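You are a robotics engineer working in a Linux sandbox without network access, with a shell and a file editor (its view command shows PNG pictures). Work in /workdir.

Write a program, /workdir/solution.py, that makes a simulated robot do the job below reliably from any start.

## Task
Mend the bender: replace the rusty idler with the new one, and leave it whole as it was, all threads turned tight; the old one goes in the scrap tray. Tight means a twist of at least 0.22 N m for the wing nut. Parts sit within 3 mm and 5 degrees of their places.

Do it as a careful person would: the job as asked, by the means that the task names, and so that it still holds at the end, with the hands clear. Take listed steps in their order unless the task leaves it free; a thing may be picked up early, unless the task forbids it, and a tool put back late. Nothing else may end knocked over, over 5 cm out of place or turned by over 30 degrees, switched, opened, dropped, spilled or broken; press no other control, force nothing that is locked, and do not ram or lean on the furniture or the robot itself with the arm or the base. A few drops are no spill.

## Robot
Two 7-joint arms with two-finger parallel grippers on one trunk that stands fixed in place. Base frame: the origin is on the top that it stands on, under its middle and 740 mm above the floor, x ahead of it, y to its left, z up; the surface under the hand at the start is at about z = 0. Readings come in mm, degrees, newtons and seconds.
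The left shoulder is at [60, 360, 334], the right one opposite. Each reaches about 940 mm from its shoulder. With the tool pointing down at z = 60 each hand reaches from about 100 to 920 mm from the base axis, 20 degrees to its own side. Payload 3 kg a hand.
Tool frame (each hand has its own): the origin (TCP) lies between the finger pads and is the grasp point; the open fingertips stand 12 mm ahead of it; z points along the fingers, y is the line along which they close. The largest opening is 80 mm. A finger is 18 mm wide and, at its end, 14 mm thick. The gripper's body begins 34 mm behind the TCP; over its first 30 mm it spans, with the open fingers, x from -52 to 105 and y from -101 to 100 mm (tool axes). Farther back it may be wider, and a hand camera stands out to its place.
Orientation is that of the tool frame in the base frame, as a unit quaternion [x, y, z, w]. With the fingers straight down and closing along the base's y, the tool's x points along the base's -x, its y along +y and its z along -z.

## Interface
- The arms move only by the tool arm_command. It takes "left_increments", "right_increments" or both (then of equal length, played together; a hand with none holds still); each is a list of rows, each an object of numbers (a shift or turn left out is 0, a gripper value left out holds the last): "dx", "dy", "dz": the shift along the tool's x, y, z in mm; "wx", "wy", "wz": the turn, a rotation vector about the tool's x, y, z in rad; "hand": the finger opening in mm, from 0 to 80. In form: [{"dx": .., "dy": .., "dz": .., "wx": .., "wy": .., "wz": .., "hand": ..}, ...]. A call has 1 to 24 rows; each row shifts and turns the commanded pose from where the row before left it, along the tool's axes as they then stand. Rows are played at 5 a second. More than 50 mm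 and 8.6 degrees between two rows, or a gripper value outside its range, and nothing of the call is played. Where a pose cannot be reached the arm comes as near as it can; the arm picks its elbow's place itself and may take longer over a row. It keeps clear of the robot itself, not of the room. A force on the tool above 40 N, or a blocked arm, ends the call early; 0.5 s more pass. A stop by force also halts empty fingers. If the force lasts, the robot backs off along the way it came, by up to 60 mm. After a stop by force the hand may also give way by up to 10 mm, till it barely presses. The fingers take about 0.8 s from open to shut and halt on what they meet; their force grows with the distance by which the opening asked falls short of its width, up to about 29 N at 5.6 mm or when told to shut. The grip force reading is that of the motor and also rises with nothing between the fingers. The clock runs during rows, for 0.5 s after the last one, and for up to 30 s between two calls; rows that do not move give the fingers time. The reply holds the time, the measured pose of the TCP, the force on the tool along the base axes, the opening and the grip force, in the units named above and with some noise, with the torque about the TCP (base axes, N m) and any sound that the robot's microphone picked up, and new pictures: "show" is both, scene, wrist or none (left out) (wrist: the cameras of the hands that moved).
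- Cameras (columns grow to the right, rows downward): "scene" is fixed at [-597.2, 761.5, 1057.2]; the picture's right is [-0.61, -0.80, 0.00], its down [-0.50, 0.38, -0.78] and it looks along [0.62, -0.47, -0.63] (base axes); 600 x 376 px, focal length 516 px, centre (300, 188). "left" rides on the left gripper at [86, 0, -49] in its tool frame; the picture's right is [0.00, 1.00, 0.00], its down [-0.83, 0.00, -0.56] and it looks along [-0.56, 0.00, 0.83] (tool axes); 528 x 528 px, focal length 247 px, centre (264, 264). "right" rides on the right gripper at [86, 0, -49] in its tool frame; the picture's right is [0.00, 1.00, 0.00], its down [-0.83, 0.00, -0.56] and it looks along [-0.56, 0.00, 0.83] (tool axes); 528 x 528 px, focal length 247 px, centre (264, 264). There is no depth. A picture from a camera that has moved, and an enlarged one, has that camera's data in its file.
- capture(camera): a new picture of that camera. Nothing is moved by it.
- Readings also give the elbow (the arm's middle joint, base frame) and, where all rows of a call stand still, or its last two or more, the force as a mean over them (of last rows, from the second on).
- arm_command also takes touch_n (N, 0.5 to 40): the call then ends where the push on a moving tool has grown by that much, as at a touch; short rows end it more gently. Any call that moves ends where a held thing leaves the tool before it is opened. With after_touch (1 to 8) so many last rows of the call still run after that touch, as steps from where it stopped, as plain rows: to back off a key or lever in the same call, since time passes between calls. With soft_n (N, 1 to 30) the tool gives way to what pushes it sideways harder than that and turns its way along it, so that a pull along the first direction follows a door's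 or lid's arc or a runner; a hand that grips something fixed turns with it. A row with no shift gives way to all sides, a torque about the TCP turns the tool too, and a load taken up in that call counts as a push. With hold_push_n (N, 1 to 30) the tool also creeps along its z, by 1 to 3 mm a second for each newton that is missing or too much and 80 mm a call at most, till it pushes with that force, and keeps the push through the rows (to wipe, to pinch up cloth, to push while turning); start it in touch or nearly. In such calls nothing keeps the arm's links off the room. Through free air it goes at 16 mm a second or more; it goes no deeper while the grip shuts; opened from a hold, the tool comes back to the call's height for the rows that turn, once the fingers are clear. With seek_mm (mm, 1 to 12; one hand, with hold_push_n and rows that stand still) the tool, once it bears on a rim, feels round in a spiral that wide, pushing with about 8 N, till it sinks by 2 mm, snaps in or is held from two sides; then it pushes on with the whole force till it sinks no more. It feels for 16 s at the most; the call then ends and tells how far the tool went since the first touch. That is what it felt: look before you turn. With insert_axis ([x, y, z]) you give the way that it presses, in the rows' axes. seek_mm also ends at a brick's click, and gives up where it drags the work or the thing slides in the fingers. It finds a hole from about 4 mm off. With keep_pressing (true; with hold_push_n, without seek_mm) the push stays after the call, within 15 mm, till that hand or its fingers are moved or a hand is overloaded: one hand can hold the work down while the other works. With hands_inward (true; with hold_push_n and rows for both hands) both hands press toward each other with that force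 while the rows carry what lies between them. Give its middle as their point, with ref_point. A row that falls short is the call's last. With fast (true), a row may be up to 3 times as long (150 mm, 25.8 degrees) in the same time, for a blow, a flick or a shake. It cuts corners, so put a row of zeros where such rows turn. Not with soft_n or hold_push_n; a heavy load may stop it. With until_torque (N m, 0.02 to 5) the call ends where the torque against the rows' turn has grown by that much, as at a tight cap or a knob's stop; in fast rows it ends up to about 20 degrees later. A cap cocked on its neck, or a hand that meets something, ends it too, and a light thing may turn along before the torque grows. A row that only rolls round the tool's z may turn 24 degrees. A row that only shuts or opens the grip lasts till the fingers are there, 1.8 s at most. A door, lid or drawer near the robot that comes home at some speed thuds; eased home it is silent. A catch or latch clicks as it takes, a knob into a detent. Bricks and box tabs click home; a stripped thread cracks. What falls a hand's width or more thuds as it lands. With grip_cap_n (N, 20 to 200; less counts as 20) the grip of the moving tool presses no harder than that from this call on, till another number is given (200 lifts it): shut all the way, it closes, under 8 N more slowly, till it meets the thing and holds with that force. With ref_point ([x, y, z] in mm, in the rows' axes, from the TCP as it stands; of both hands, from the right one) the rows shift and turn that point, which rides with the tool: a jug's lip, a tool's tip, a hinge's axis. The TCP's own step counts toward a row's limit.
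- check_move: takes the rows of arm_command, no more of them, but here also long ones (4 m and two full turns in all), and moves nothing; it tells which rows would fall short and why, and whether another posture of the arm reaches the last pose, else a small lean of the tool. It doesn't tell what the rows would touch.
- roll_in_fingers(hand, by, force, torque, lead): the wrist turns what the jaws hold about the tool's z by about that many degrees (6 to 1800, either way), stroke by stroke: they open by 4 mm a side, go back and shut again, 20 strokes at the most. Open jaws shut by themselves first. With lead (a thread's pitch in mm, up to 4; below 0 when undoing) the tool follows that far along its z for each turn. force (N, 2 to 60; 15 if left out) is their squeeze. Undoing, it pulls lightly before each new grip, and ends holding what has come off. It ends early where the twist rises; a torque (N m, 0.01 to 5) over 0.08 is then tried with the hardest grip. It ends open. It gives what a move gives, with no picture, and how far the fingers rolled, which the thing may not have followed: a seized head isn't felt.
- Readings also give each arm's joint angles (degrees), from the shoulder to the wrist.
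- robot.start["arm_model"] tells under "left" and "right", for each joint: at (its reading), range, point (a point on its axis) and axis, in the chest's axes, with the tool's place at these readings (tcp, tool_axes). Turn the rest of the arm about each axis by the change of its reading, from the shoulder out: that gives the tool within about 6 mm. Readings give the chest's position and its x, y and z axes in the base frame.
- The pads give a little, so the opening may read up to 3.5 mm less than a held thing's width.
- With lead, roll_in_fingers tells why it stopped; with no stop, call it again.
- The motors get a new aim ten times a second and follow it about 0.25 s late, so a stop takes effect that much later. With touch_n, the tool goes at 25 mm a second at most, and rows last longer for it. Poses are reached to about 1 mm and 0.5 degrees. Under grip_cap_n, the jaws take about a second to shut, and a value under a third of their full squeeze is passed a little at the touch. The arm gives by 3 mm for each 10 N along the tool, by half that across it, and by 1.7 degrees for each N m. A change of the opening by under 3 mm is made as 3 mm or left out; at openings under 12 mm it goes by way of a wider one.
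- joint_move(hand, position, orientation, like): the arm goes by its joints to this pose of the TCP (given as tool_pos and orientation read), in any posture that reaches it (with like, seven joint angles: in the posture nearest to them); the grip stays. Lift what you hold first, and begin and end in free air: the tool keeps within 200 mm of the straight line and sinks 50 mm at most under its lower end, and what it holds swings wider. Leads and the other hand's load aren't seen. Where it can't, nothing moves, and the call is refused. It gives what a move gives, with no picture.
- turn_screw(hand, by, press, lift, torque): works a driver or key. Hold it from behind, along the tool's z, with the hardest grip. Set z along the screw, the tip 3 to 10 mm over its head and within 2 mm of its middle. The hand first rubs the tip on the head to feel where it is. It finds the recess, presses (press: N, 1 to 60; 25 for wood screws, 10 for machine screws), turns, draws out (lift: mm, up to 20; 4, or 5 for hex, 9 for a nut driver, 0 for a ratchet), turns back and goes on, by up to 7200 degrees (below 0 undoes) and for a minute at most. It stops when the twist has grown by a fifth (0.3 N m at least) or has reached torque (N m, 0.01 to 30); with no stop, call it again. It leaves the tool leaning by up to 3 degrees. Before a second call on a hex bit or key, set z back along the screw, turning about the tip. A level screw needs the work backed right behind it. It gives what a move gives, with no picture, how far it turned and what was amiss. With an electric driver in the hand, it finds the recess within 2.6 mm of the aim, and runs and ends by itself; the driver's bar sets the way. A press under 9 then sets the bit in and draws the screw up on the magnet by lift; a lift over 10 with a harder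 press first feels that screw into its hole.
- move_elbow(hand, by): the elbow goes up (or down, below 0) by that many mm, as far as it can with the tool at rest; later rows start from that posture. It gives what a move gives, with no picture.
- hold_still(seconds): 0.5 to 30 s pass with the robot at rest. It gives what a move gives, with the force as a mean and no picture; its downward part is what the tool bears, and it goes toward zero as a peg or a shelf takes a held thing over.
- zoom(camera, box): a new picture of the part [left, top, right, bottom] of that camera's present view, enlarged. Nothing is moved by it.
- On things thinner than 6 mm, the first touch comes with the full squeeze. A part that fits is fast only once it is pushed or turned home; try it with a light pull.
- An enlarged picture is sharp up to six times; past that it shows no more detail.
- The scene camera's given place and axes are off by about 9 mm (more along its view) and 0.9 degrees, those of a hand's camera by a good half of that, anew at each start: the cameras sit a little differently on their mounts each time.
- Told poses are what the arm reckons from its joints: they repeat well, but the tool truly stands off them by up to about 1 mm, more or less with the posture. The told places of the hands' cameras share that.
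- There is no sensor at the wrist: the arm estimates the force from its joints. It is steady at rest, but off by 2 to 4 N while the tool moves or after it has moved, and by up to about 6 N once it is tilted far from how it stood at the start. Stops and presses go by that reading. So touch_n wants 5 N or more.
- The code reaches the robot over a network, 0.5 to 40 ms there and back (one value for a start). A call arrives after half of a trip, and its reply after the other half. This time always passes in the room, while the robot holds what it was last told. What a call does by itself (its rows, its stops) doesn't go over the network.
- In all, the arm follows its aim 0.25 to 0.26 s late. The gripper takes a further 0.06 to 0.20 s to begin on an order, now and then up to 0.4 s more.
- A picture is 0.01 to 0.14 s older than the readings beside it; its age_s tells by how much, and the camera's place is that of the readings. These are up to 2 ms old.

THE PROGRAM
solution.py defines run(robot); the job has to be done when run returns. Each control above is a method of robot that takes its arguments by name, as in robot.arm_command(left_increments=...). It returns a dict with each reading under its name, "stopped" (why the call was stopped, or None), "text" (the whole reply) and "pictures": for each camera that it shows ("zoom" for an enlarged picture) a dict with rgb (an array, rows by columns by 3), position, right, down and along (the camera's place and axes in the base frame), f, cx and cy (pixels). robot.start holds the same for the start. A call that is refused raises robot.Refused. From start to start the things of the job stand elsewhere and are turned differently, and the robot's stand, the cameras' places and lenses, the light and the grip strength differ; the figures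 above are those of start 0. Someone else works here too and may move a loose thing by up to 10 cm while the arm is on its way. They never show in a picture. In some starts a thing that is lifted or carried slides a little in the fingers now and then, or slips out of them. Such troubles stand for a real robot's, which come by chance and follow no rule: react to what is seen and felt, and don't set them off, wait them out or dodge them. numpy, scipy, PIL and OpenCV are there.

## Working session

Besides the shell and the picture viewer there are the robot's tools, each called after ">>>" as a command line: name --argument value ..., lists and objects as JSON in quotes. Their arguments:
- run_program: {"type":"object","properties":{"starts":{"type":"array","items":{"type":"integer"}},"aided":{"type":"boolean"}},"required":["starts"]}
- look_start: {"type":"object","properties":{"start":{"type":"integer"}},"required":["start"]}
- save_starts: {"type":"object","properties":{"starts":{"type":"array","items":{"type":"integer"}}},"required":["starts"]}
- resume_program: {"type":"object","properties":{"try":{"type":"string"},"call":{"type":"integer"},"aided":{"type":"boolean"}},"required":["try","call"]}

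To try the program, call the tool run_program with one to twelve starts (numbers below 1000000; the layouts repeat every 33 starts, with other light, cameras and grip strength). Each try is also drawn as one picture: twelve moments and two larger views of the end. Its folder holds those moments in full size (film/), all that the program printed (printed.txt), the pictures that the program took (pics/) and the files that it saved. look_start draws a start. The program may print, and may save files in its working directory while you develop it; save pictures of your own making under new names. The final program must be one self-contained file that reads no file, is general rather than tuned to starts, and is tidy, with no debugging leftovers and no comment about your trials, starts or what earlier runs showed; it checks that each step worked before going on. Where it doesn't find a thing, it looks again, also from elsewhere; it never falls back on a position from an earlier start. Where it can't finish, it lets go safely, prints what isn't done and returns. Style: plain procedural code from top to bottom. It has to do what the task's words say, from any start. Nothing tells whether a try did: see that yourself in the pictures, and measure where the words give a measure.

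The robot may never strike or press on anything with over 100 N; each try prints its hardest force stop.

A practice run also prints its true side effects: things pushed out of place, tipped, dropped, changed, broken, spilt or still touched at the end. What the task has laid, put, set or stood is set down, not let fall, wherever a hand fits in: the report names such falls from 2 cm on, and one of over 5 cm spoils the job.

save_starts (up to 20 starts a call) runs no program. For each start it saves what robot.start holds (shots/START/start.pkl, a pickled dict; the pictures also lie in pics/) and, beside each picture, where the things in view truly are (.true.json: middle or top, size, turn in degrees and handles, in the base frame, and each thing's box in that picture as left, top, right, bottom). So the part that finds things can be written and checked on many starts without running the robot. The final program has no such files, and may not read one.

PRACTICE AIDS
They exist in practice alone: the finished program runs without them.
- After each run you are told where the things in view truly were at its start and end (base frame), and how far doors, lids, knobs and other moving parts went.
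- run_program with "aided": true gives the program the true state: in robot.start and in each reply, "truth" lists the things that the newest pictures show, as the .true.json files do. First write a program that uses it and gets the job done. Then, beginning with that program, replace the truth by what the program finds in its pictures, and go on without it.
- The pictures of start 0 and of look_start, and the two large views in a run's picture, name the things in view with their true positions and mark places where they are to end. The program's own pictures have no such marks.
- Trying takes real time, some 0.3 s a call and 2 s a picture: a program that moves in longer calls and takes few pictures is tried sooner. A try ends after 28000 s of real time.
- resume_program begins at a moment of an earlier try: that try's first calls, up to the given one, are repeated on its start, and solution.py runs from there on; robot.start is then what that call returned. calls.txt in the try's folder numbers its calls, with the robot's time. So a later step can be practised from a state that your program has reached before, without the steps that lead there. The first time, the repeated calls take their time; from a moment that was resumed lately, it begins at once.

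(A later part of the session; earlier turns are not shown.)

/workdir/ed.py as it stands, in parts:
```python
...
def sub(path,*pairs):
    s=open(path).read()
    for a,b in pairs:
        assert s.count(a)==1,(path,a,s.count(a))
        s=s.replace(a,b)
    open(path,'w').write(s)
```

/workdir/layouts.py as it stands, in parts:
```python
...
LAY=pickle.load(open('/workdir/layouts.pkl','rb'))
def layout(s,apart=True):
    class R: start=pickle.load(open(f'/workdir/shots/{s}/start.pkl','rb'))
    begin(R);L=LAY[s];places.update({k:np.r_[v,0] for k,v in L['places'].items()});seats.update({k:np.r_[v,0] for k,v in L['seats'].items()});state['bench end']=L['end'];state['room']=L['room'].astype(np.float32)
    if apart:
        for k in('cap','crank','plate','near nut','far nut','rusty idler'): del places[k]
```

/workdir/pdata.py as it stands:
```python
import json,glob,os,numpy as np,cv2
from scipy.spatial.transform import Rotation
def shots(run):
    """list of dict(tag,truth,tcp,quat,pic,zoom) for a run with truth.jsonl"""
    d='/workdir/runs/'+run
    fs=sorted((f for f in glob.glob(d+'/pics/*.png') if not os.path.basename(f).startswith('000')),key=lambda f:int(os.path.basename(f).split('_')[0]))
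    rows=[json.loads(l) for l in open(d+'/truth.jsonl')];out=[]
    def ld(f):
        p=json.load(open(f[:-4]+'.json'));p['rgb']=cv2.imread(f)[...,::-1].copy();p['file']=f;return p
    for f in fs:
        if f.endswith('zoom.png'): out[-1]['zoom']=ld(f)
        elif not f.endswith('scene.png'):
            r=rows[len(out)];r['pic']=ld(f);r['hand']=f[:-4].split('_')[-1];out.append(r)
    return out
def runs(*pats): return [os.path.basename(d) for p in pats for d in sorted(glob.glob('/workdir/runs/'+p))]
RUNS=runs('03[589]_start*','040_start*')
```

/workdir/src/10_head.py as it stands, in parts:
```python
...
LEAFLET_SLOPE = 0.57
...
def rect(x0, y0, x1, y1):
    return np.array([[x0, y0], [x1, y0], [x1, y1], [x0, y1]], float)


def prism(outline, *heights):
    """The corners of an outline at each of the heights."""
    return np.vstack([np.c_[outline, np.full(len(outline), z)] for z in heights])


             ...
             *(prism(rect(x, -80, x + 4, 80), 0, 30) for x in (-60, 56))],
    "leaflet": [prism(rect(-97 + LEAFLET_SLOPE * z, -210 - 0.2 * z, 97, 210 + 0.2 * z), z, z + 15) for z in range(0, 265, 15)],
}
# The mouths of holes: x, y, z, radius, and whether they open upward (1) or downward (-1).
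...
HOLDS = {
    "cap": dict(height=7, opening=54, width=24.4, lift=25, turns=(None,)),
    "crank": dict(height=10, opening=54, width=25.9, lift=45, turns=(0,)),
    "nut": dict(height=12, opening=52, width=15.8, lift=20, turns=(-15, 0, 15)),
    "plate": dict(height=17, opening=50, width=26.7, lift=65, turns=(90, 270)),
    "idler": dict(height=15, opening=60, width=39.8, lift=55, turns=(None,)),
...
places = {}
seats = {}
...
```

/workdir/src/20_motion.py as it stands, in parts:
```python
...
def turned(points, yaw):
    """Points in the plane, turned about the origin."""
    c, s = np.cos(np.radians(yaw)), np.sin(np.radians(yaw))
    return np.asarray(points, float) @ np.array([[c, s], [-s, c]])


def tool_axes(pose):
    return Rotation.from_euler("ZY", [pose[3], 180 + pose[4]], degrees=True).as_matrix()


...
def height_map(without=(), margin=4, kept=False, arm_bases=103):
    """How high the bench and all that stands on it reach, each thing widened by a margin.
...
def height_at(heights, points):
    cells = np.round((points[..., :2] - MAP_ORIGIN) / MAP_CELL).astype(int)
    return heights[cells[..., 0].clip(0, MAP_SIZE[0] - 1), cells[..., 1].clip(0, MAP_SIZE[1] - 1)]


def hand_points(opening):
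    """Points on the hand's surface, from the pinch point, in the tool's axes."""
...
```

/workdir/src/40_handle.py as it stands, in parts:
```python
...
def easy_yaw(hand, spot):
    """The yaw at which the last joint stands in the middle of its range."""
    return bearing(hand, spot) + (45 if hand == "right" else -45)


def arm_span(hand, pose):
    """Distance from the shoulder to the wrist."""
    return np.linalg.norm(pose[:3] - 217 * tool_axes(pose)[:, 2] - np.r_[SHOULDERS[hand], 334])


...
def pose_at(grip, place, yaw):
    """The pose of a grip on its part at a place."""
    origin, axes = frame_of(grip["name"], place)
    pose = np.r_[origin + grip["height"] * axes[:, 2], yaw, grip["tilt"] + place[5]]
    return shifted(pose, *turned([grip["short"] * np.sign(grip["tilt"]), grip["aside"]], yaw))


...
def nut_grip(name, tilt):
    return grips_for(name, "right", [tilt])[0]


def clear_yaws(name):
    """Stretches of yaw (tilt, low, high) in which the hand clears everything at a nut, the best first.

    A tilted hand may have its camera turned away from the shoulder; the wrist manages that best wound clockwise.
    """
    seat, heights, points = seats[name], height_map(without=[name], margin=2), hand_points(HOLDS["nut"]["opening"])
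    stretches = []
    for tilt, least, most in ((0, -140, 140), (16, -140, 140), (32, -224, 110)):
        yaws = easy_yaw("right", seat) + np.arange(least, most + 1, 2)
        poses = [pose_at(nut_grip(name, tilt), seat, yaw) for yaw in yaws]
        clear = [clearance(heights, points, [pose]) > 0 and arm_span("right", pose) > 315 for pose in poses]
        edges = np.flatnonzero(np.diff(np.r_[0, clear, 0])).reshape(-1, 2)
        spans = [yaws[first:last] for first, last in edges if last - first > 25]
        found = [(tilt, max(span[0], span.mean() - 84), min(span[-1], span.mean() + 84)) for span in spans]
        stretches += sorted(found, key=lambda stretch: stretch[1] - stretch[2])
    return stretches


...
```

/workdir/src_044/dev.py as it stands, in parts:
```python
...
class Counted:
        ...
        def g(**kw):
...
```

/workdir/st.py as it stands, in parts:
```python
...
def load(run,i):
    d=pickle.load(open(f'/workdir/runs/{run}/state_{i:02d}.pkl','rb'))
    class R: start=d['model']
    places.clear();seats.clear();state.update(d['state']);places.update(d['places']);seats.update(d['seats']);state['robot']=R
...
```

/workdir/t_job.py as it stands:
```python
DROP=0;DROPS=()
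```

```bash
cd /workdir; cat st.py zs.py; cat > /tmp/a.py <<'E'
exec(open('/workdir/st.py').read())
load('047_start243',3)
print(places)
print(clear_yaws('far nut'))
E
python3 /tmp/a.py
```

```text
import pickle,numpy as np
exec(open('/workdir/solution.py').read())
def log(*a): pass
def load(run,i):
    d=pickle.load(open(f'/workdir/runs/{run}/state_{i:02d}.pkl','rb'))
    class R: start=d['model']
    places.clear();seats.clear();state.update(d['state']);places.update(d['places']);seats.update(d['seats']);state['robot']=R
def draw(spots=(),f='/tmp/m.png'):
    h=height_map(margin=0);im=np.dstack([np.where(h>0,90+np.clip(h,0,160),0)]*3).astype(np.uint8)
    im[(state['room']<1)&(h==0)]=(0,0,120)
    for s in spots: cv2.circle(im,tuple(((s[:2]-MAP_ORIGIN)/2).astype(int)[::-1].tolist()),2,(0,255,0),-1)
    cv2.imwrite(f,im[::-1,::-1])
import sys,cv2,numpy as np
from pdata import shots
# zs.py run:time:count[:pic] ...  -> montage of the zoomed (or whole) pictures from that time on
ims=[]
for a in sys.argv[1:]:
    run,t,n,*k=a.split(':');S=[s for s in shots(run) if s['time']>=float(t) and (k or 'zoom' in s)][:int(n)]
    print(run,[round(s['time']) for s in S]);ims+=[cv2.resize(s['pic' if k else 'zoom']['rgb'],(264,264),interpolation=cv2.INTER_AREA) for s in S]
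c=min(len(ims),4 if len(ims)%3 else 3 if len(ims)<7 else 4);ims+=[ims[0]*0]*(-len(ims)%c)
cv2.imwrite('/tmp/m.png',np.vstack([np.hstack(ims[i:i+c]) for i in range(0,len(ims),c)])[...,::-1])
{'leaflet': array([331.1, 469.9,   0. , -18.9,   0. ,   0. ]), 'tray': array([ 164.4, -168.6,    0. ,   -0.3,    0. ,    0. ]), 'bender': array([119.4, 151.3,   0. ,   0.3,   0. ,   0. ]), 'cap': array([359.9,  75.4,   0. ,   0. ,   0. ,   0. ]), 'crank': array([360.3, -74.4,   0. ,  45. ,   0. ,   8. ]), 'plate': array([135.4, 151.3,  47. ,   0.3,   0. ,   0. ]), 'near nut': array([ 330. , -150.1,    0. ,  102.3,    0. ,    0. ]), 'far nut': array([119. , 243.3,  53. ,  90.3,   0. ,   0. ]), 'rusty idler': array([105.6, 109.2,  16. ,   0.3,   0. ,   0. ]), 'good idler': array([105.2, 193.2,  16. ,   0.3,   0. ,   0. ]), 'new idler': array([ 28.7, 168. ,   0. ,   0. ,   0. ,   0. ])}
[]
```

```bash
cd /workdir; ls runs/047_start236/pics | wc -l; grep -n "zoom\|capture" runs/047_start236/calls.txt | awk '$0' | sed -n 10,40p | cut -c1-140
```

```text
458
516:516 699.1 s capture
520:520 732.3 s capture
521:521 732.3 s zoom
524:524 736.5 s capture
525:525 736.5 s zoom
528:528 740.7 s capture
529:529 740.7 s zoom
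533:533 753.1 s capture
534:534 753.2 s zoom
537:537 757.4 s capture
538:538 757.4 s zoom
541:541 761.5 s capture
542:542 761.6 s zoom
546:546 774.4 s capture
547:547 774.4 s zoom
550:550 778.6 s capture
551:551 778.6 s zoom
554:554 783.6 s capture
555:555 783.6 s zoom
559:559 797.4 s capture
563:563 801.5 s capture
566:566 808.5 s capture
569:569 811.8 s capture
572:572 815.6 s capture
576:576 853.2 s capture
577:577 853.2 s zoom
580:580 857.4 s capture
581:581 857.4 s zoom
584:584 861.6 s capture
585:585 861.6 s zoom
607:607 875.4 s capture
```

```bash
cd /workdir; python3 zs.py 047_start236:750:6; cp /tmp/m.png /tmp/m1.png; python3 zs.py 047_start246:730:6; cp /tmp/m.png /tmp/m2.png; python3 -c "
import cv2,numpy as np
cv2.imwrite('/tmp/m.png',np.hstack([cv2.imread('/tmp/m1.png'),cv2.imread('/tmp/m2.png')]))"
cat > /tmp/a.py <<'E'
exec(open('/workdir/st.py').read())
load('047_start243',3)
name='far nut'
seat, points = seats[name], hand_points(HOLDS["nut"]["opening"])
for margin in (2,):
  heights=height_map(without=[name], margin=2)
  for tilt in (32,):
    for yaw in range(-120,-10,6):
        p=pose_at(nut_grip(name,tilt),seat,yaw);sp=p[:3]+points@tool_axes(p).T;g=sp[:,2]-height_at(heights,sp);i=g.argmin()
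        print(yaw,'%.1f'%g[i],sp[i],height_at(heights,sp[i]),'%.0f'%arm_span('right',p))
E
python3 /tmp/a.py
```

```text
047_start236 [753, 757, 762, 774, 779, 784]
047_start246 [737, 747, 751, 805, 809, 813]
-120 -82.0 [ 81.8 259.   56. ] 138.0 511
-114 -77.2 [ 83.5 262.   60.8] 138.0 506
-108 -77.2 [ 81.8 258.2  60.8] 138.0 502
-102 -72.5 [ 82.  261.6  65.5] 138.0 499
-96 -72.5 [ 80.3 257.7  65.5] 138.0 498
-90 3.0 [ 93.  238.3  56. ] 53.0 499
-84 3.0 [145.4 241.   56. ] 53.0 501
-78 3.0 [145.4 243.8  56. ] 53.0 505
-72 -13.9 [219.6 263.8 106.1] 120.0 510
-66 -22.3 [222.4 261.8  97.7] 120.0 516
-60 -38.2 [229.  256.6  96.8] 135.0 524
-54 -43.2 [247.3 240.2 136.8] 180.0 533
-48 -38.6 [257.8 231.1 156.4] 195.0 542
-42 -38.8 [265.2 239.5 171.2] 210.0 552
-36 -23.8 [264.8 254.8 171.2] 195.0 563
-30 -72.5 [130.1 283.1  65.5] 138.0 575
-24 -72.5 [125.9 284.   65.5] 138.0 586
-18 -77.2 [128.8 282.1  60.8] 138.0 598
-12 -77.2 [124.7 283.   60.8] 138.0 610
```

View /tmp/m.png

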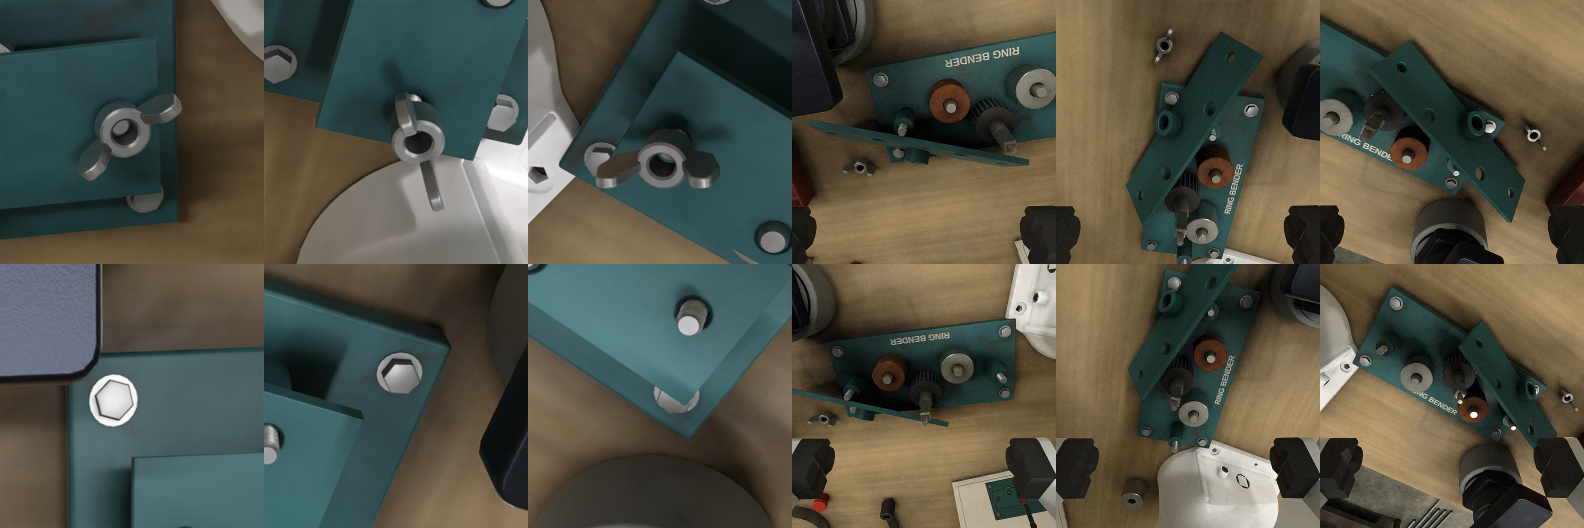

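```bash
cd /workdir; for d in runs/04[1467]_start*; do n=$(grep -c "slipped" $d/log.txt); if [ $n -gt 0 ]; then echo "$(basename $d) $(grep -A1 "slipped" $d/log.txt | grep -v '^--' | paste - - | sed -E 's/SETBACK (freeing |view )?the //; s/ the fingers\s+/ /; s/ F .*//; s/ +/ /g' | tr '\n' '|' | cut -c1-200) => $(tail -1 $d/printed.txt | cut -c1-40)"; fi; done; ls -d runs/04[1467]_start* | wc -l
```

```text
041_start71 far nut slipped out of 571 [120.1 241.7 94. -51.9 31.9]| => the right hand gets no view of the bench
041_start73 plate slipped out of 851 [375.4 -18.8 111.8 178. 9.9]|far nut slipped out of 1113 [200.9 122.9 147.1 84.8 32. ]| => Not done: tighten the far wing nut
041_start83 near nut slipped out of 316 [ 404.9 -327.8 104.1 47.7 16.2]|plate slipped out of 583 [ 329.1 -135.3 117. 90.2 -0.2]| => all done
041_start88 near nut slipped out of 1588 [ 329.6 -149.3 26.1 -73.2 0. ]| => the right hand gets no view of the bench
041_start89 plate slipped out of 515 [186.1 0.7 98.3 89.5 -0.4]| => Not done: take off the top plate
044_start198 plate slipped out of 884 [243.7 52.2 114.4 143.3 -0.1]| => Not done: fit the crank
044_start209 plate slipped out of 646 [255.2 37.3 102.4 89.8 -0.1]| => row 1 steps farther than a row can; noth
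044_start215 near nut slipped out of 275 [169.5 -92.1 86.4 143. 15.8]| => all done
046_start246 crank slipped out of 93 [360.9 58.2 100.7 -0. 6.8]| => Not done: undo the far wing nut
046_start251 rusty idler slipped out of 604 [ 253.3 -249.9 58.2 31.9 27.5]| => all done
047_start236 far nut slipped out of 674 [125.6 220.9 154.7 -16.5 32.1]| => Not done: undo the far wing nut
047_start246 plate slipped out of 699 [166.8 122.7 141.9 90.2 0.1]| => Not done: take off the top plate
48
```

```bash
cd /workdir; cat ddata.py ftest.py pdata.py layouts.py | cut -c1-220
```

```text
import numpy as np,cv2,pickle,os
from pdata import shots,runs
EXTRA=[('044_start200',590,3,'new idler'),('044_start198',1722,3,'crank'),('044_start198',1935,2,'crank'),('044_start209',1000,3,'far nut'),('044_start209',1275,3,'far nut'),('046_start246',200,3,'crank')]
def cases():
    if os.path.exists('/tmp/cases.pkl'): return pickle.load(open('/tmp/cases.pkl','rb'))
    TN={'cap':'shaft cap','crank':'crank','plate':'top plate','near nut':'wing nut','far nut':'wing nut','new idler':'idler','rusty idler':'rusty idler'}
    out=[]
    for run in runs('043_start*'):
        S=shots(run);cur=None
        for s in S:
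            if not s['tag'].startswith('data'): cur=None;last=s;continue
            name=s['tag'][5:]
            if cur is None: cur=dict(run=run,name=name,shots=[],first=S[0],drop=last);out.append(cur)
            cur['shots'].append(s)
    for run,t,n,name in EXTRA:
        S=shots(run);out.append(dict(run=run,name=name,shots=[s for s in S if s['time']>=t and 'zoom' in s][:n],first=S[0]))
    for c in out:
        z=c['shots'][-1]['zoom'];d=np.array(z['along'])+(z['rgb'].shape[1]/2-z['cx'])/z['f']*np.array(z['right'])+(z['rgb'].shape[0]/2-z['cy'])/z['f']*np.array(z['down']);d/=np.linalg.norm(d)
        ts=[t for s in c['shots'][::-1] for t in s['truth'] if t['name']==TN[c['name']]]
        c['true']=min(ts,key=lambda t:round(np.linalg.norm(np.cross(np.array(t['centre'])-z['position'],d))/10)) if ts else None
    out=[c for c in out if c['true']]
    pickle.dump(out,open('/tmp/cases.pkl','wb'));return out
if __name__=='__main__':
    import sys
    C=cases();print(len(C),C[0]['shots'][0]['zoom']['rgb'].shape)
    sel=[c for c in C if sys.argv[1] in c['name']][:int(sys.argv[2])]
    print([(c['run'][-3:],c['true']['tilt'],c['true']['centre'][2]) for c in sel])
    ims=[cv2.resize(c['shots'][k%len(c['shots'])]['zoom']['rgb'],(160,160),interpolation=cv2.INTER_AREA) for c in sel for k in range(3)]
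    ims+=[ims[0]*0]*(-len(ims)%9)
    cv2.imwrite('/tmp/m.png',np.vstack([np.hstack(ims[i:i+9]) for i in range(0,len(ims),9)])[...,::-1])
import sys,time,numpy as np,cv2,pickle
from ddata import cases
src=''.join(open('src/'+f).read() for f in('10_head.py','20_motion.py','30_see.py','35_find.py'))
exec(src)
LOG=[]
def log(*a): LOG.append(' '.join(map(str,a)))
def setup(c):
    state.update(wood={},mount={'right':np.array(c['shots'][0]['mount']),'left':np.zeros(6)},kept={},astray=set())
    state['ruled out']=[];state['bench side']=-490 if '246' in c['run'] else -700;state['bench end']=c['shots'][0]['places']['bender'][0]+460
    def mk(s,key):
        state['reply']={'right_tool_pos':s['tcp'],'right_orientation':s['quat'],'right_width':s['width']}
        p=dict(s[key]);p.update({k:np.array(p[k]) for k in('position','right','down','along')});return view_of(p,'right')
    mk(c['first'],'pic')
    places.clear()
    for k,v in c['shots'][0]['places'].items(): places[k]=np.r_[v,8 if k=='crank' and v[2]<60 else 0] if len(v)==5 else np.array(v)
    return [mk(s,'zoom') for s in c['shots']],[mk(s,'pic') for s in c['shots']]
def one(i):
    c=C[i];z,w=setup(c);name=c['name'];t=c['true'];kind=kind_of(name);t0=time.process_time()
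    spot=np.array(t['centre'])+np.random.default_rng(i).uniform(-1,1,3)*radius_of(kind)*0.2
    place,score=fit_part(z,name,spot);o,ax=frame_of(name,place);mid=o+ax@middle_of(kind);slope=np.degrees(np.arccos(min(ax[2,2],1)))
    tt=min(t['tilt'],180-t['tilt']) if kind=='idler' else t['tilt']
    err=mid-t['centre'];bad=np.abs(err[:2]).max()>3 or abs(err[2])>4 or abs(slope-tt)>10
    ims=[]
    for v in z[:3]:
        im=cv2.resize(v['rgb'],None,fx=SHRINK,fy=SHRINK,interpolation=cv2.INTER_AREA);m=silhouette(v,solids_of(name,place));e=evidence(v,name)
        im2=np.dstack([(e*127+128).astype(np.uint8)]*3)
        for I in(im,im2): cv2.drawContours(I,cv2.findContours(m,cv2.RETR_LIST,cv2.CHAIN_APPROX_NONE)[0],-1,(255,255,0),1)
        ims+=[im,im2]
    ims+=[ims[0]*0]*(6-len(ims))
    return bad,'%2d %s %-11s z%3.0f tilt %3d/%3.0f err %s sc %.2f %s %.0fs %s'%(i,c['run'][-3:],name,t['centre'][2],t['tilt'],slope,np.round(err).astype(int),score,LOG[-1][-18:],time.process_time()-t0,'BAD' if bad else '
C=cases()
if __name__=='__main__':
    from multiprocessing import Pool
    cv2.setNumThreads(1)
    ids=[i for i,c in enumerate(C) if sys.argv[1] in c['name'] or sys.argv[1]=='all']
    R=Pool(2).map(one,ids,1)
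    for r in R:
        if r[0] or len(sys.argv)>2: print(r[1])
    print('bad',sum(r[0] for r in R),'of',len(R),'scores of good',np.round(sorted(r[3] for r in R if not r[0])[:8],2))
    b=[r[2] for r in R if r[0]][:8]
    if b: cv2.imwrite('/tmp/m.png',np.vstack(b)[...,::-1])
import json,glob,os,numpy as np,cv2
from scipy.spatial.transform import Rotation
def shots(run):
    """list of dict(tag,truth,tcp,quat,pic,zoom) for a run with truth.jsonl"""
    d='/workdir/runs/'+run
    fs=sorted((f for f in glob.glob(d+'/pics/*.png') if not os.path.basename(f).startswith('000')),key=lambda f:int(os.path.basename(f).split('_')[0]))
    rows=[json.loads(l) for l in open(d+'/truth.jsonl')];out=[]
    def ld(f):
        p=json.load(open(f[:-4]+'.json'));p['rgb']=cv2.imread(f)[...,::-1].copy();p['file']=f;return p
    for f in fs:
        if f.endswith('zoom.png'): out[-1]['zoom']=ld(f)
        elif not f.endswith('scene.png'):
            r=rows[len(out)];r['pic']=ld(f);r['hand']=f[:-4].split('_')[-1];out.append(r)
    return out
def runs(*pats): return [os.path.basename(d) for p in pats for d in sorted(glob.glob('/workdir/runs/'+p))]
RUNS=runs('03[589]_start*','040_start*')
import pickle,numpy as np
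exec(open('/workdir/solution.py').read())
def log(*a): pass
LAY=pickle.load(open('/workdir/layouts.pkl','rb'))
def layout(s,apart=True):
    class R: start=pickle.load(open(f'/workdir/shots/{s}/start.pkl','rb'))
    begin(R);L=LAY[s];places.update({k:np.r_[v,0] for k,v in L['places'].items()});seats.update({k:np.r_[v,0] for k,v in L['seats'].items()});state['bench end']=L['end'];state['room']=L['room'].astype(np.float32)
    if apart:
        for k in('cap','crank','plate','near nut','far nut','rusty idler'): del places[k]
```

```bash
cd /workdir; cat ed.py; cp -r src src_047; python3 - <<'E'
from ed import sub
sub('src/10_head.py',('''    "leaflet": [prism(rect(-97 + LEAFLET_SLOPE * z, -210 - 0.2 * z, 97, 210 + 0.2 * z), z, z + 15) for z in range(0, 265, 15)],
''','''    "leaflet": [prism(rect(LEAFLET_SLOPE * z - 97, -half, 97, half), z, z + 15)
                for z in range(0, 265, 15) for half in [max(210, 165 + 0.3 * z)]],
'''))
E
./res.sh t_job.py -; cat > /tmp/a.py <<'E'
exec(open('/workdir/layouts.py').read())
for s in range(33):
    layout(s,False);del places['cap'],places['crank']
    n=clear_yaws('near nut');del places['near nut']
    print(s,places['leaflet'][[0,1,3]],np.array(n[:1]).round(),np.array(clear_yaws('far nut')).round().tolist())
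E
python3 /tmp/a.py
```

```text
import os;os.chdir('/workdir')
def sub(path,*pairs):
    s=open(path).read()
    for a,b in pairs:
        assert s.count(a)==1,(path,a,s.count(a))
        s=s.replace(a,b)
    open(path,'w').write(s)
0 [430.6 366.9   5.7] [[  0. 139. 265.]] [[32.0, -95.0, -27.0]]
1 [439.9 411.5   3.6] [[  0. 141. 265.]] [[32.0, -95.0, -31.0]]
2 [388.7 170.8   0.1] [[  0.  34. 202.]] [[0.0, 62.0, 186.0], [16.0, 82.0, 166.0], [32.0, -100.0, -22.0]]
3 [423.8 373.9   1.7] [[  0. 139. 265.]] [[32.0, -95.0, -27.0]]
4 [463.3 358.1   2.2] [[  0.  34. 202.]] [[0.0, 60.0, 186.0], [16.0, 82.0, 166.0], [32.0, -100.0, -22.0]]
5 [409.2 412.5  -3.1] [[  0. 141. 265.]] [[32.0, -95.0, -29.0]]
6 [475.8 185.7  -5. ] [[  0.  34. 202.]] [[0.0, 60.0, 188.0], [16.0, 82.0, 166.0], [32.0, -100.0, -22.0]]
7 [402.2 337.6  -4.6] [[  0. 141. 265.]] [[32.0, -95.0, -29.0]]
8 [401.5 266.4 -15.7] [[  0. 141. 265.]] [[32.0, -95.0, -27.0]]
9 [403.7 226.3  12.8] [[  0. 141. 265.]] [[32.0, -95.0, -29.0]]
10 [379.2 405.9  13.4] [[  0. 141. 265.]] [[32.0, -95.0, -29.0]]
11 [446.  361.6   2. ] [[  0.  34. 202.]] [[0.0, 62.0, 186.0], [16.0, 82.0, 166.0], [32.0, -100.0, -22.0]]
12 [332.3 465.5 -19.2] [[  0. 139. 265.]] []
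13 [404.  226.4  -1.7] [[  0. 139. 265.]] [[32.0, -95.0, -27.0]]
14 [448.8 343.4  -3.2] [[  0. 141. 265.]] [[32.0, -95.0, -29.0]]
15 [408.2 394.8   9.6] [[  0. 141. 265.]] [[32.0, -95.0, -29.0]]
16 [387.1 409.5   5.5] [[  0. 139. 265.]] [[32.0, -95.0, -27.0]]
17 [460.1 242.3 -15.4] [[ 16.  15. 145.]] [[0.0, 37.0, 205.0], [16.0, 16.0, 184.0], [32.0, 9.0, 177.0], [32.0, -103.0, -23.0]]
18 [433.7 381.   -8.7] [[  0. 141. 265.]] [[32.0, -95.0, -29.0]]Traceback (most recent call last):
  File "/tmp/a.py", line 3, in <module>
    layout(s,False);del places['cap'],places['crank']
    ~~~~~~^^^^^^^^^
  File "<string>", line 7, in layout
KeyError: 19
```

```bash
cd /workdir; cat > /tmp/a.py <<'E'
exec(open('/workdir/layouts.py').read())
layout(12,False);del places['cap'],places['crank'],places['near nut']
name='far nut'
seat, points = seats[name], hand_points(HOLDS["nut"]["opening"])
heights=height_map(without=[name], margin=2)
L=places['leaflet']
for tilt in (32,):
    for yaw in range(-100,-20,4):
        p=pose_at(nut_grip(name,tilt),seat,yaw);sp=p[:3]+points@tool_axes(p).T;g=sp[:,2]-height_at(heights,sp);i=g.argmin()
        loc=np.c_[turned(sp[:,:2]-L[:2],-L[3]),sp[:,2]]
        # true distance to solid wedge
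        d=np.linalg.norm(np.c_[np.maximum(-210-loc[:,1],0),np.maximum((0.57*loc[:,2]-97-loc[:,0])*0.87,0),np.maximum(loc[:,2]-265,0)],axis=1);j=d.argmin()
        print(yaw,'%.1f'%g[i],sp[i],points[i],height_at(heights,sp[i]),'true gap %.1f'%d[j],points[j],loc[j])
print(sorted(LAY))
E
python3 /tmp/a.py; ls shots/12/pics; grep -l "" runs/*_start12/printed.txt
```

```text
-100 -72.5 [ 82.9 260.2  65.5] [  9. -40.   5.] 138.0 true gap 58.0 [ 20. 102. -41.] [ -25.5 -268.   110.4]
-96 -72.5 [ 81.8 257.6  65.5] [  9. -40.   5.] 138.0 true gap 50.9 [ 20. 102. -41.] [ -26.6 -260.9  110.4]
-92 3.0 [146.3 237.3  56. ] [-9. 26.  5.] 53.0 true gap 44.0 [ 20. 102. -41.] [ -28.1 -254.   110.4]
-88 3.0 [146.7 239.1  56. ] [-9. 26.  5.] 53.0 true gap 37.1 [ 20. 102. -41.] [ -30.2 -247.1  110.4]
-84 3.0 [146.9 240.9  56. ] [-9. 26.  5.] 53.0 true gap 30.5 [ 20. 102. -41.] [ -32.6 -240.5  110.4]
-80 3.0 [147.  242.8  56. ] [-9. 26.  5.] 53.0 true gap 24.0 [ 20. 102. -41.] [ -35.6 -234.   110.4]
-76 3.0 [147.  244.6  56. ] [-9. 26.  5.] 53.0 true gap 18.2 [ 20. 102. -41.] [ -39.  -227.7  110.4]
-72 3.0 [ 97.3 230.4  56. ] [ -9. -26.   5.] 53.0 true gap 14.0 [ 20. 102. -41.] [ -42.8 -221.7  110.4]
-68 3.0 [146.5 248.3  56. ] [-9. 26.  5.] 53.0 true gap 12.3 [ 12. 102. -41.] [ -42.6 -221.1  106.1]
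-64 3.0 [146.1 250.1  56. ] [-9. 26.  5.] 53.0 true gap 10.5 [  4. 102. -41.] [ -42.1 -220.1  101.9]
-60 3.0 [145.5 251.9  56. ] [-9. 26.  5.] 53.0 true gap 7.8 [  4. 102. -41.] [ -46.4 -214.3  101.9]
-56 -7.3 [219.1 279.4  97.7] [ -4. 102. -41.] 105.0 true gap 4.8 [ -4. 102. -41.] [ -45.7 -212.9   97.7]
-52 -11.6 [220.6 280.8  93.4] [-12. 102. -41.] 105.0 true gap 1.5 [-12. 102. -41.] [ -44.9 -211.1   93.4]
-48 -23.2 [225.4 279.1  96.8] [-20. 102. -50.] 120.0 true gap 0.0 [-20. 102. -41.] [ -43.9 -208.8   89.2]
-44 -15.8 [219.2 289.7  89.2] [-20. 102. -41.] 105.0 true gap 2.5 [-20. 102. -41.] [ -49.1 -203.2   89.2]
-40 -20.3 [242.4 274.1 129.7] [-28.  102.  -93.8] 150.0 true gap 0.0 [-28.  102.  -85.4] [ -26.2 -208.7  122.6]
-36 -23.8 [266.3 254.7 171.2] [ -38.   95. -149.] 195.0 true gap 3.0 [ -28.  102. -119.] [ -14.4 -207.   151.1]
-32 -23.8 [265.2 264.8 171.2] [ -38.   95. -149.] 195.0 true gap 0.0 [ -38.    95.  -131.5] [  -6.5 -209.5  156.4]
-28 -72.5 [130.2 283.3  65.5] [ 9. 40.  5.] 138.0 true gap 2.7 [ -38.   95. -149.] [  -2.5 -202.7  171.2]
-24 -72.5 [127.4 283.9  65.5] [ 9. 40.  5.] 138.0 true gap 7.7 [ -38.   95. -149.] [  -8.2 -194.2  171.2]
[0, 1, 2, 3, 4, 5, 6, 7, 8, 9, 10, 11, 12, 13, 14, 15, 16, 17, 18, 20, 22, 23, 24, 25, 26, 28, 29, 30, 31]
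000_left.json
000_left.png
000_left.true.json
000_right.json
000_right.png
000_right.true.json
000_scene.json
000_scene.png
000_scene.true.json
runs/038_start12/printed.txt
```

```bash
cd /workdir; python3 zs.py 047_start243:0:6:pic; python3 -c "
import json
for t in json.load(open('shots/12/pics/000_scene.true.json')) if isinstance(json.load(open('shots/12/pics/000_scene.true.json')),list) else json.load(open('shots/12/pics/000_scene.true.json')).values():
    if 'leaflet' in str(t): print(t)
" | cut -c1-600
```

```text
047_start243 [8, 12, 22, 28, 32, 315]
[{'name': 'idler', 'centre': [106.0, 192.0, 31.0], 'size': [40.0, 40.0, 30.0], 'yaw': -90.0, 'tilt': 0, 'foot_top_z': [16.0, 46.0], 'box': [223, 219, 235, 224]}, {'name': 'idler', 'centre': [29.0, 167.0, 15.0], 'size': [40.0, 40.0, 30.0], 'yaw': 19.0, 'tilt': 0, 'foot_top_z': [0.0, 30.0], 'box': [231, 234, 246, 247]}, {'name': 'top plate', 'centre': [122.0, 150.0, 57.0], 'size': [216.0, 57.0, 20.0], 'yaw': -90.0, 'tilt': 0, 'foot_top_z': [47.0, 67.0], 'box': [205, 196, 274, 223]}, {'name': 'crank', 'centre': [175.0, 150.0, 100.0], 'size': [102.0, 26.0, 68.0], 'yaw': 0.0, 'tilt': 2, 'foot_top_z
```

View /tmp/m.png

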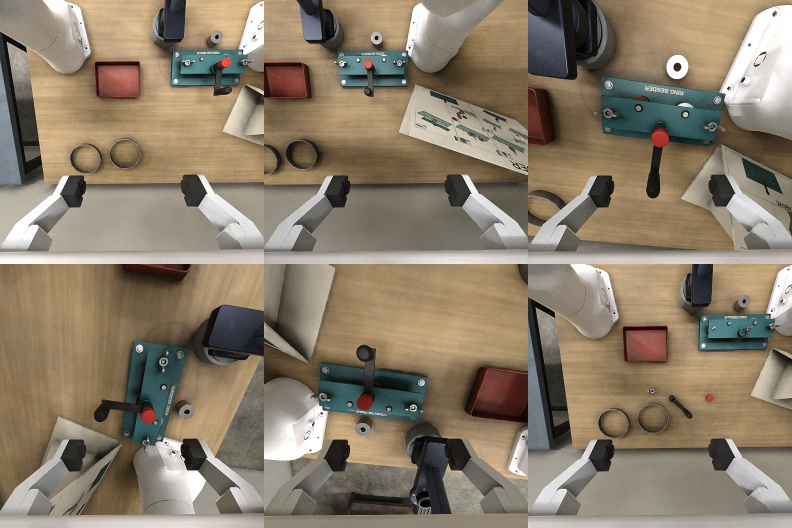

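```bash
cd /workdir; cat runs/038_start12/printed.txt | tail -5; grep -n "range\|== done\|SETBACK" runs/038_start12/log.txt | head -20; grep -n "stroke" runs/038_start12/log.txt | sed -n 30,36p | cut -c1-160; ls runs/038_start12; tail -c 600 runs/038_start12/truth.jsonl; for d in runs/*_start{12,45,78,111,144,177,210,243}; do [ -d $d ] && echo $d; done
```

```text
idl new idler no grip reaches the new idler
idl new idler no grip reaches the new idler
idl new idler no grip reaches the new idler
idl new idler no grip reaches the new idler
idl new idler no grip reaches the new idler
6:== done 0 park cap cpu 1.7 t 46.2 calls 21
11:== done 1 park crank cpu 0.7 t 72.7 calls 21
484:SETBACK no grip reaches the new idler
880:SETBACK no grip reaches the new idler
1276:SETBACK no grip reaches the new idler
1672:SETBACK no grip reaches the new idler
2068:SETBACK no grip reaches the new idler
calls.txt
film
film.png
log.txt
pics
printed.txt
solution.py
state_00.pkl
state_01.pkl
state_02.pkl
truth.jsonl
op_z": [92.0, 111.0]}, {"name": "rusty idler", "centre": [106.0, 108.0, 31.0], "size": [40.0, 40.0, 30.0], "yaw": -90.0, "tilt": 0, "foot_top_z": [16.0, 46.0]}, {"name": "scrap tray", "top": [160.0, -170.0, 4.0], "size": [140.0, 100.0], "yaw": -90.0}, {"name": "scrap tray", "centre": [160.0, -170.0, 15.0], "size": [160.0, 120.0, 30.0], "yaw": -90.0, "tilt": 0, "foot_top_z": [0.0, 30.0]}, {"name": "leaflet", "centre": [332.0, 469.0, 133.0], "size": [420.0, 193.0, 265.0], "yaw": -109.0, "tilt": 0, "foot_top_z": [0.0, 265.0]}], "tcp": [106.6, 149.7, 207.2], "quat": [0.985, 0.001, 0.174, -0.002]}
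runs/038_start12
runs/042_start111
runs/047_start243
```

```bash
cd /workdir; python3 - <<'E'
from ed import sub
sub('src/40_handle.py',('''    A tilted hand may have its camera turned away from the shoulder; the wrist manages that best wound clockwise.
    """
    seat, heights, points = seats[name], height_map(without=[name], margin=2), hand_points(HOLDS["nut"]["opening"])
    stretches = []
    for tilt, least, most in ((0, -140, 140), (16, -140, 140), (32, -224, 110)):
        yaws = easy_yaw("right", seat) + np.arange(least, most + 1, 2)
''','''    A tilted hand may have its camera turned away from the shoulder; the wrist manages that best wound clockwise.
    In the last of them the hand passes the light leaflet with nothing to spare.
    """
    seat, points, stretches = seats[name], hand_points(HOLDS["nut"]["opening"]), []
    firm, whole = (height_map(without=left_out, margin=2) for left_out in ([name, "leaflet"], [name]))
    for give, (tilt, least, most) in product((0, 35), ((0, -140, 140), (16, -140, 140), (32, -224, 110))):
        heights, yaws = np.maximum(firm, whole - give), easy_yaw("right", seat) + np.arange(least, most + 1, 2)
'''))
sub('ddata.py',("('046_start246',200,3,'crank')]","('046_start246',200,3,'crank'),('047_start246',730,3,'plate'),('047_start246',800,3,'plate'),('047_start246',975,3,'plate'),('047_start236',750,3,'far nut')]"))
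E
rm /tmp/cases.pkl; time python3 ftest.py plate v
```

```text
 6 132 plate       z 10 tilt   0/  0 err [1 1 0] sc 0.95 /free 1.00 sc 0.95 4s 
 7 132 plate       z 34 tilt   4/  5 err [ 0  1 -3] sc 0.75 /free 0.98 sc 0.75 4s 
15 134 plate       z 10 tilt   0/  0 err [ 1 -1  0] sc 0.54 /free 1.00 sc 0.54 4s 
24 136 plate       z 41 tilt  38/ 43 err [-2 -1  0] sc 0.51 /free 0.85 sc 0.51 4s 
34 153 plate       z 40 tilt  16/ 17 err [-2 -1 -2] sc 0.67 /free 0.90 sc 0.67 4s 
44 155 plate       z 48 tilt   8/ 15 err [ 0  1 -3] sc 0.67 /free 0.98 sc 0.67 4s 
59 158 plate       z 37 tilt  15/ 15 err [-1  1 -1] sc 0.94 /free 0.90 sc 0.94 4s 
69 163 plate       z 18 tilt  14/ 12 err [-2  1 -2] sc 0.81 /free 0.99 sc 0.81 4s 
76 246 plate       z 43 tilt  54/  0 err [-16   5 -27] sc 0.19 /free 0.99 sc 0.19 3s BAD
77 246 plate       z 43 tilt  54/  0 err [ -10 -198  -33] sc -0.03 free 0.00 sc -0.03 3s BAD
78 246 plate       z 43 tilt  54/  0 err [  15 -159   -1] sc 0.00 /free 0.00 sc 0.00 3s BAD
bad 3 of 11 scores of good [0.51 0.54 0.67 0.67 0.75 0.81 0.94 0.95]
real	0m48.696s
user	1m7.363s
sys	0m1.482s
```

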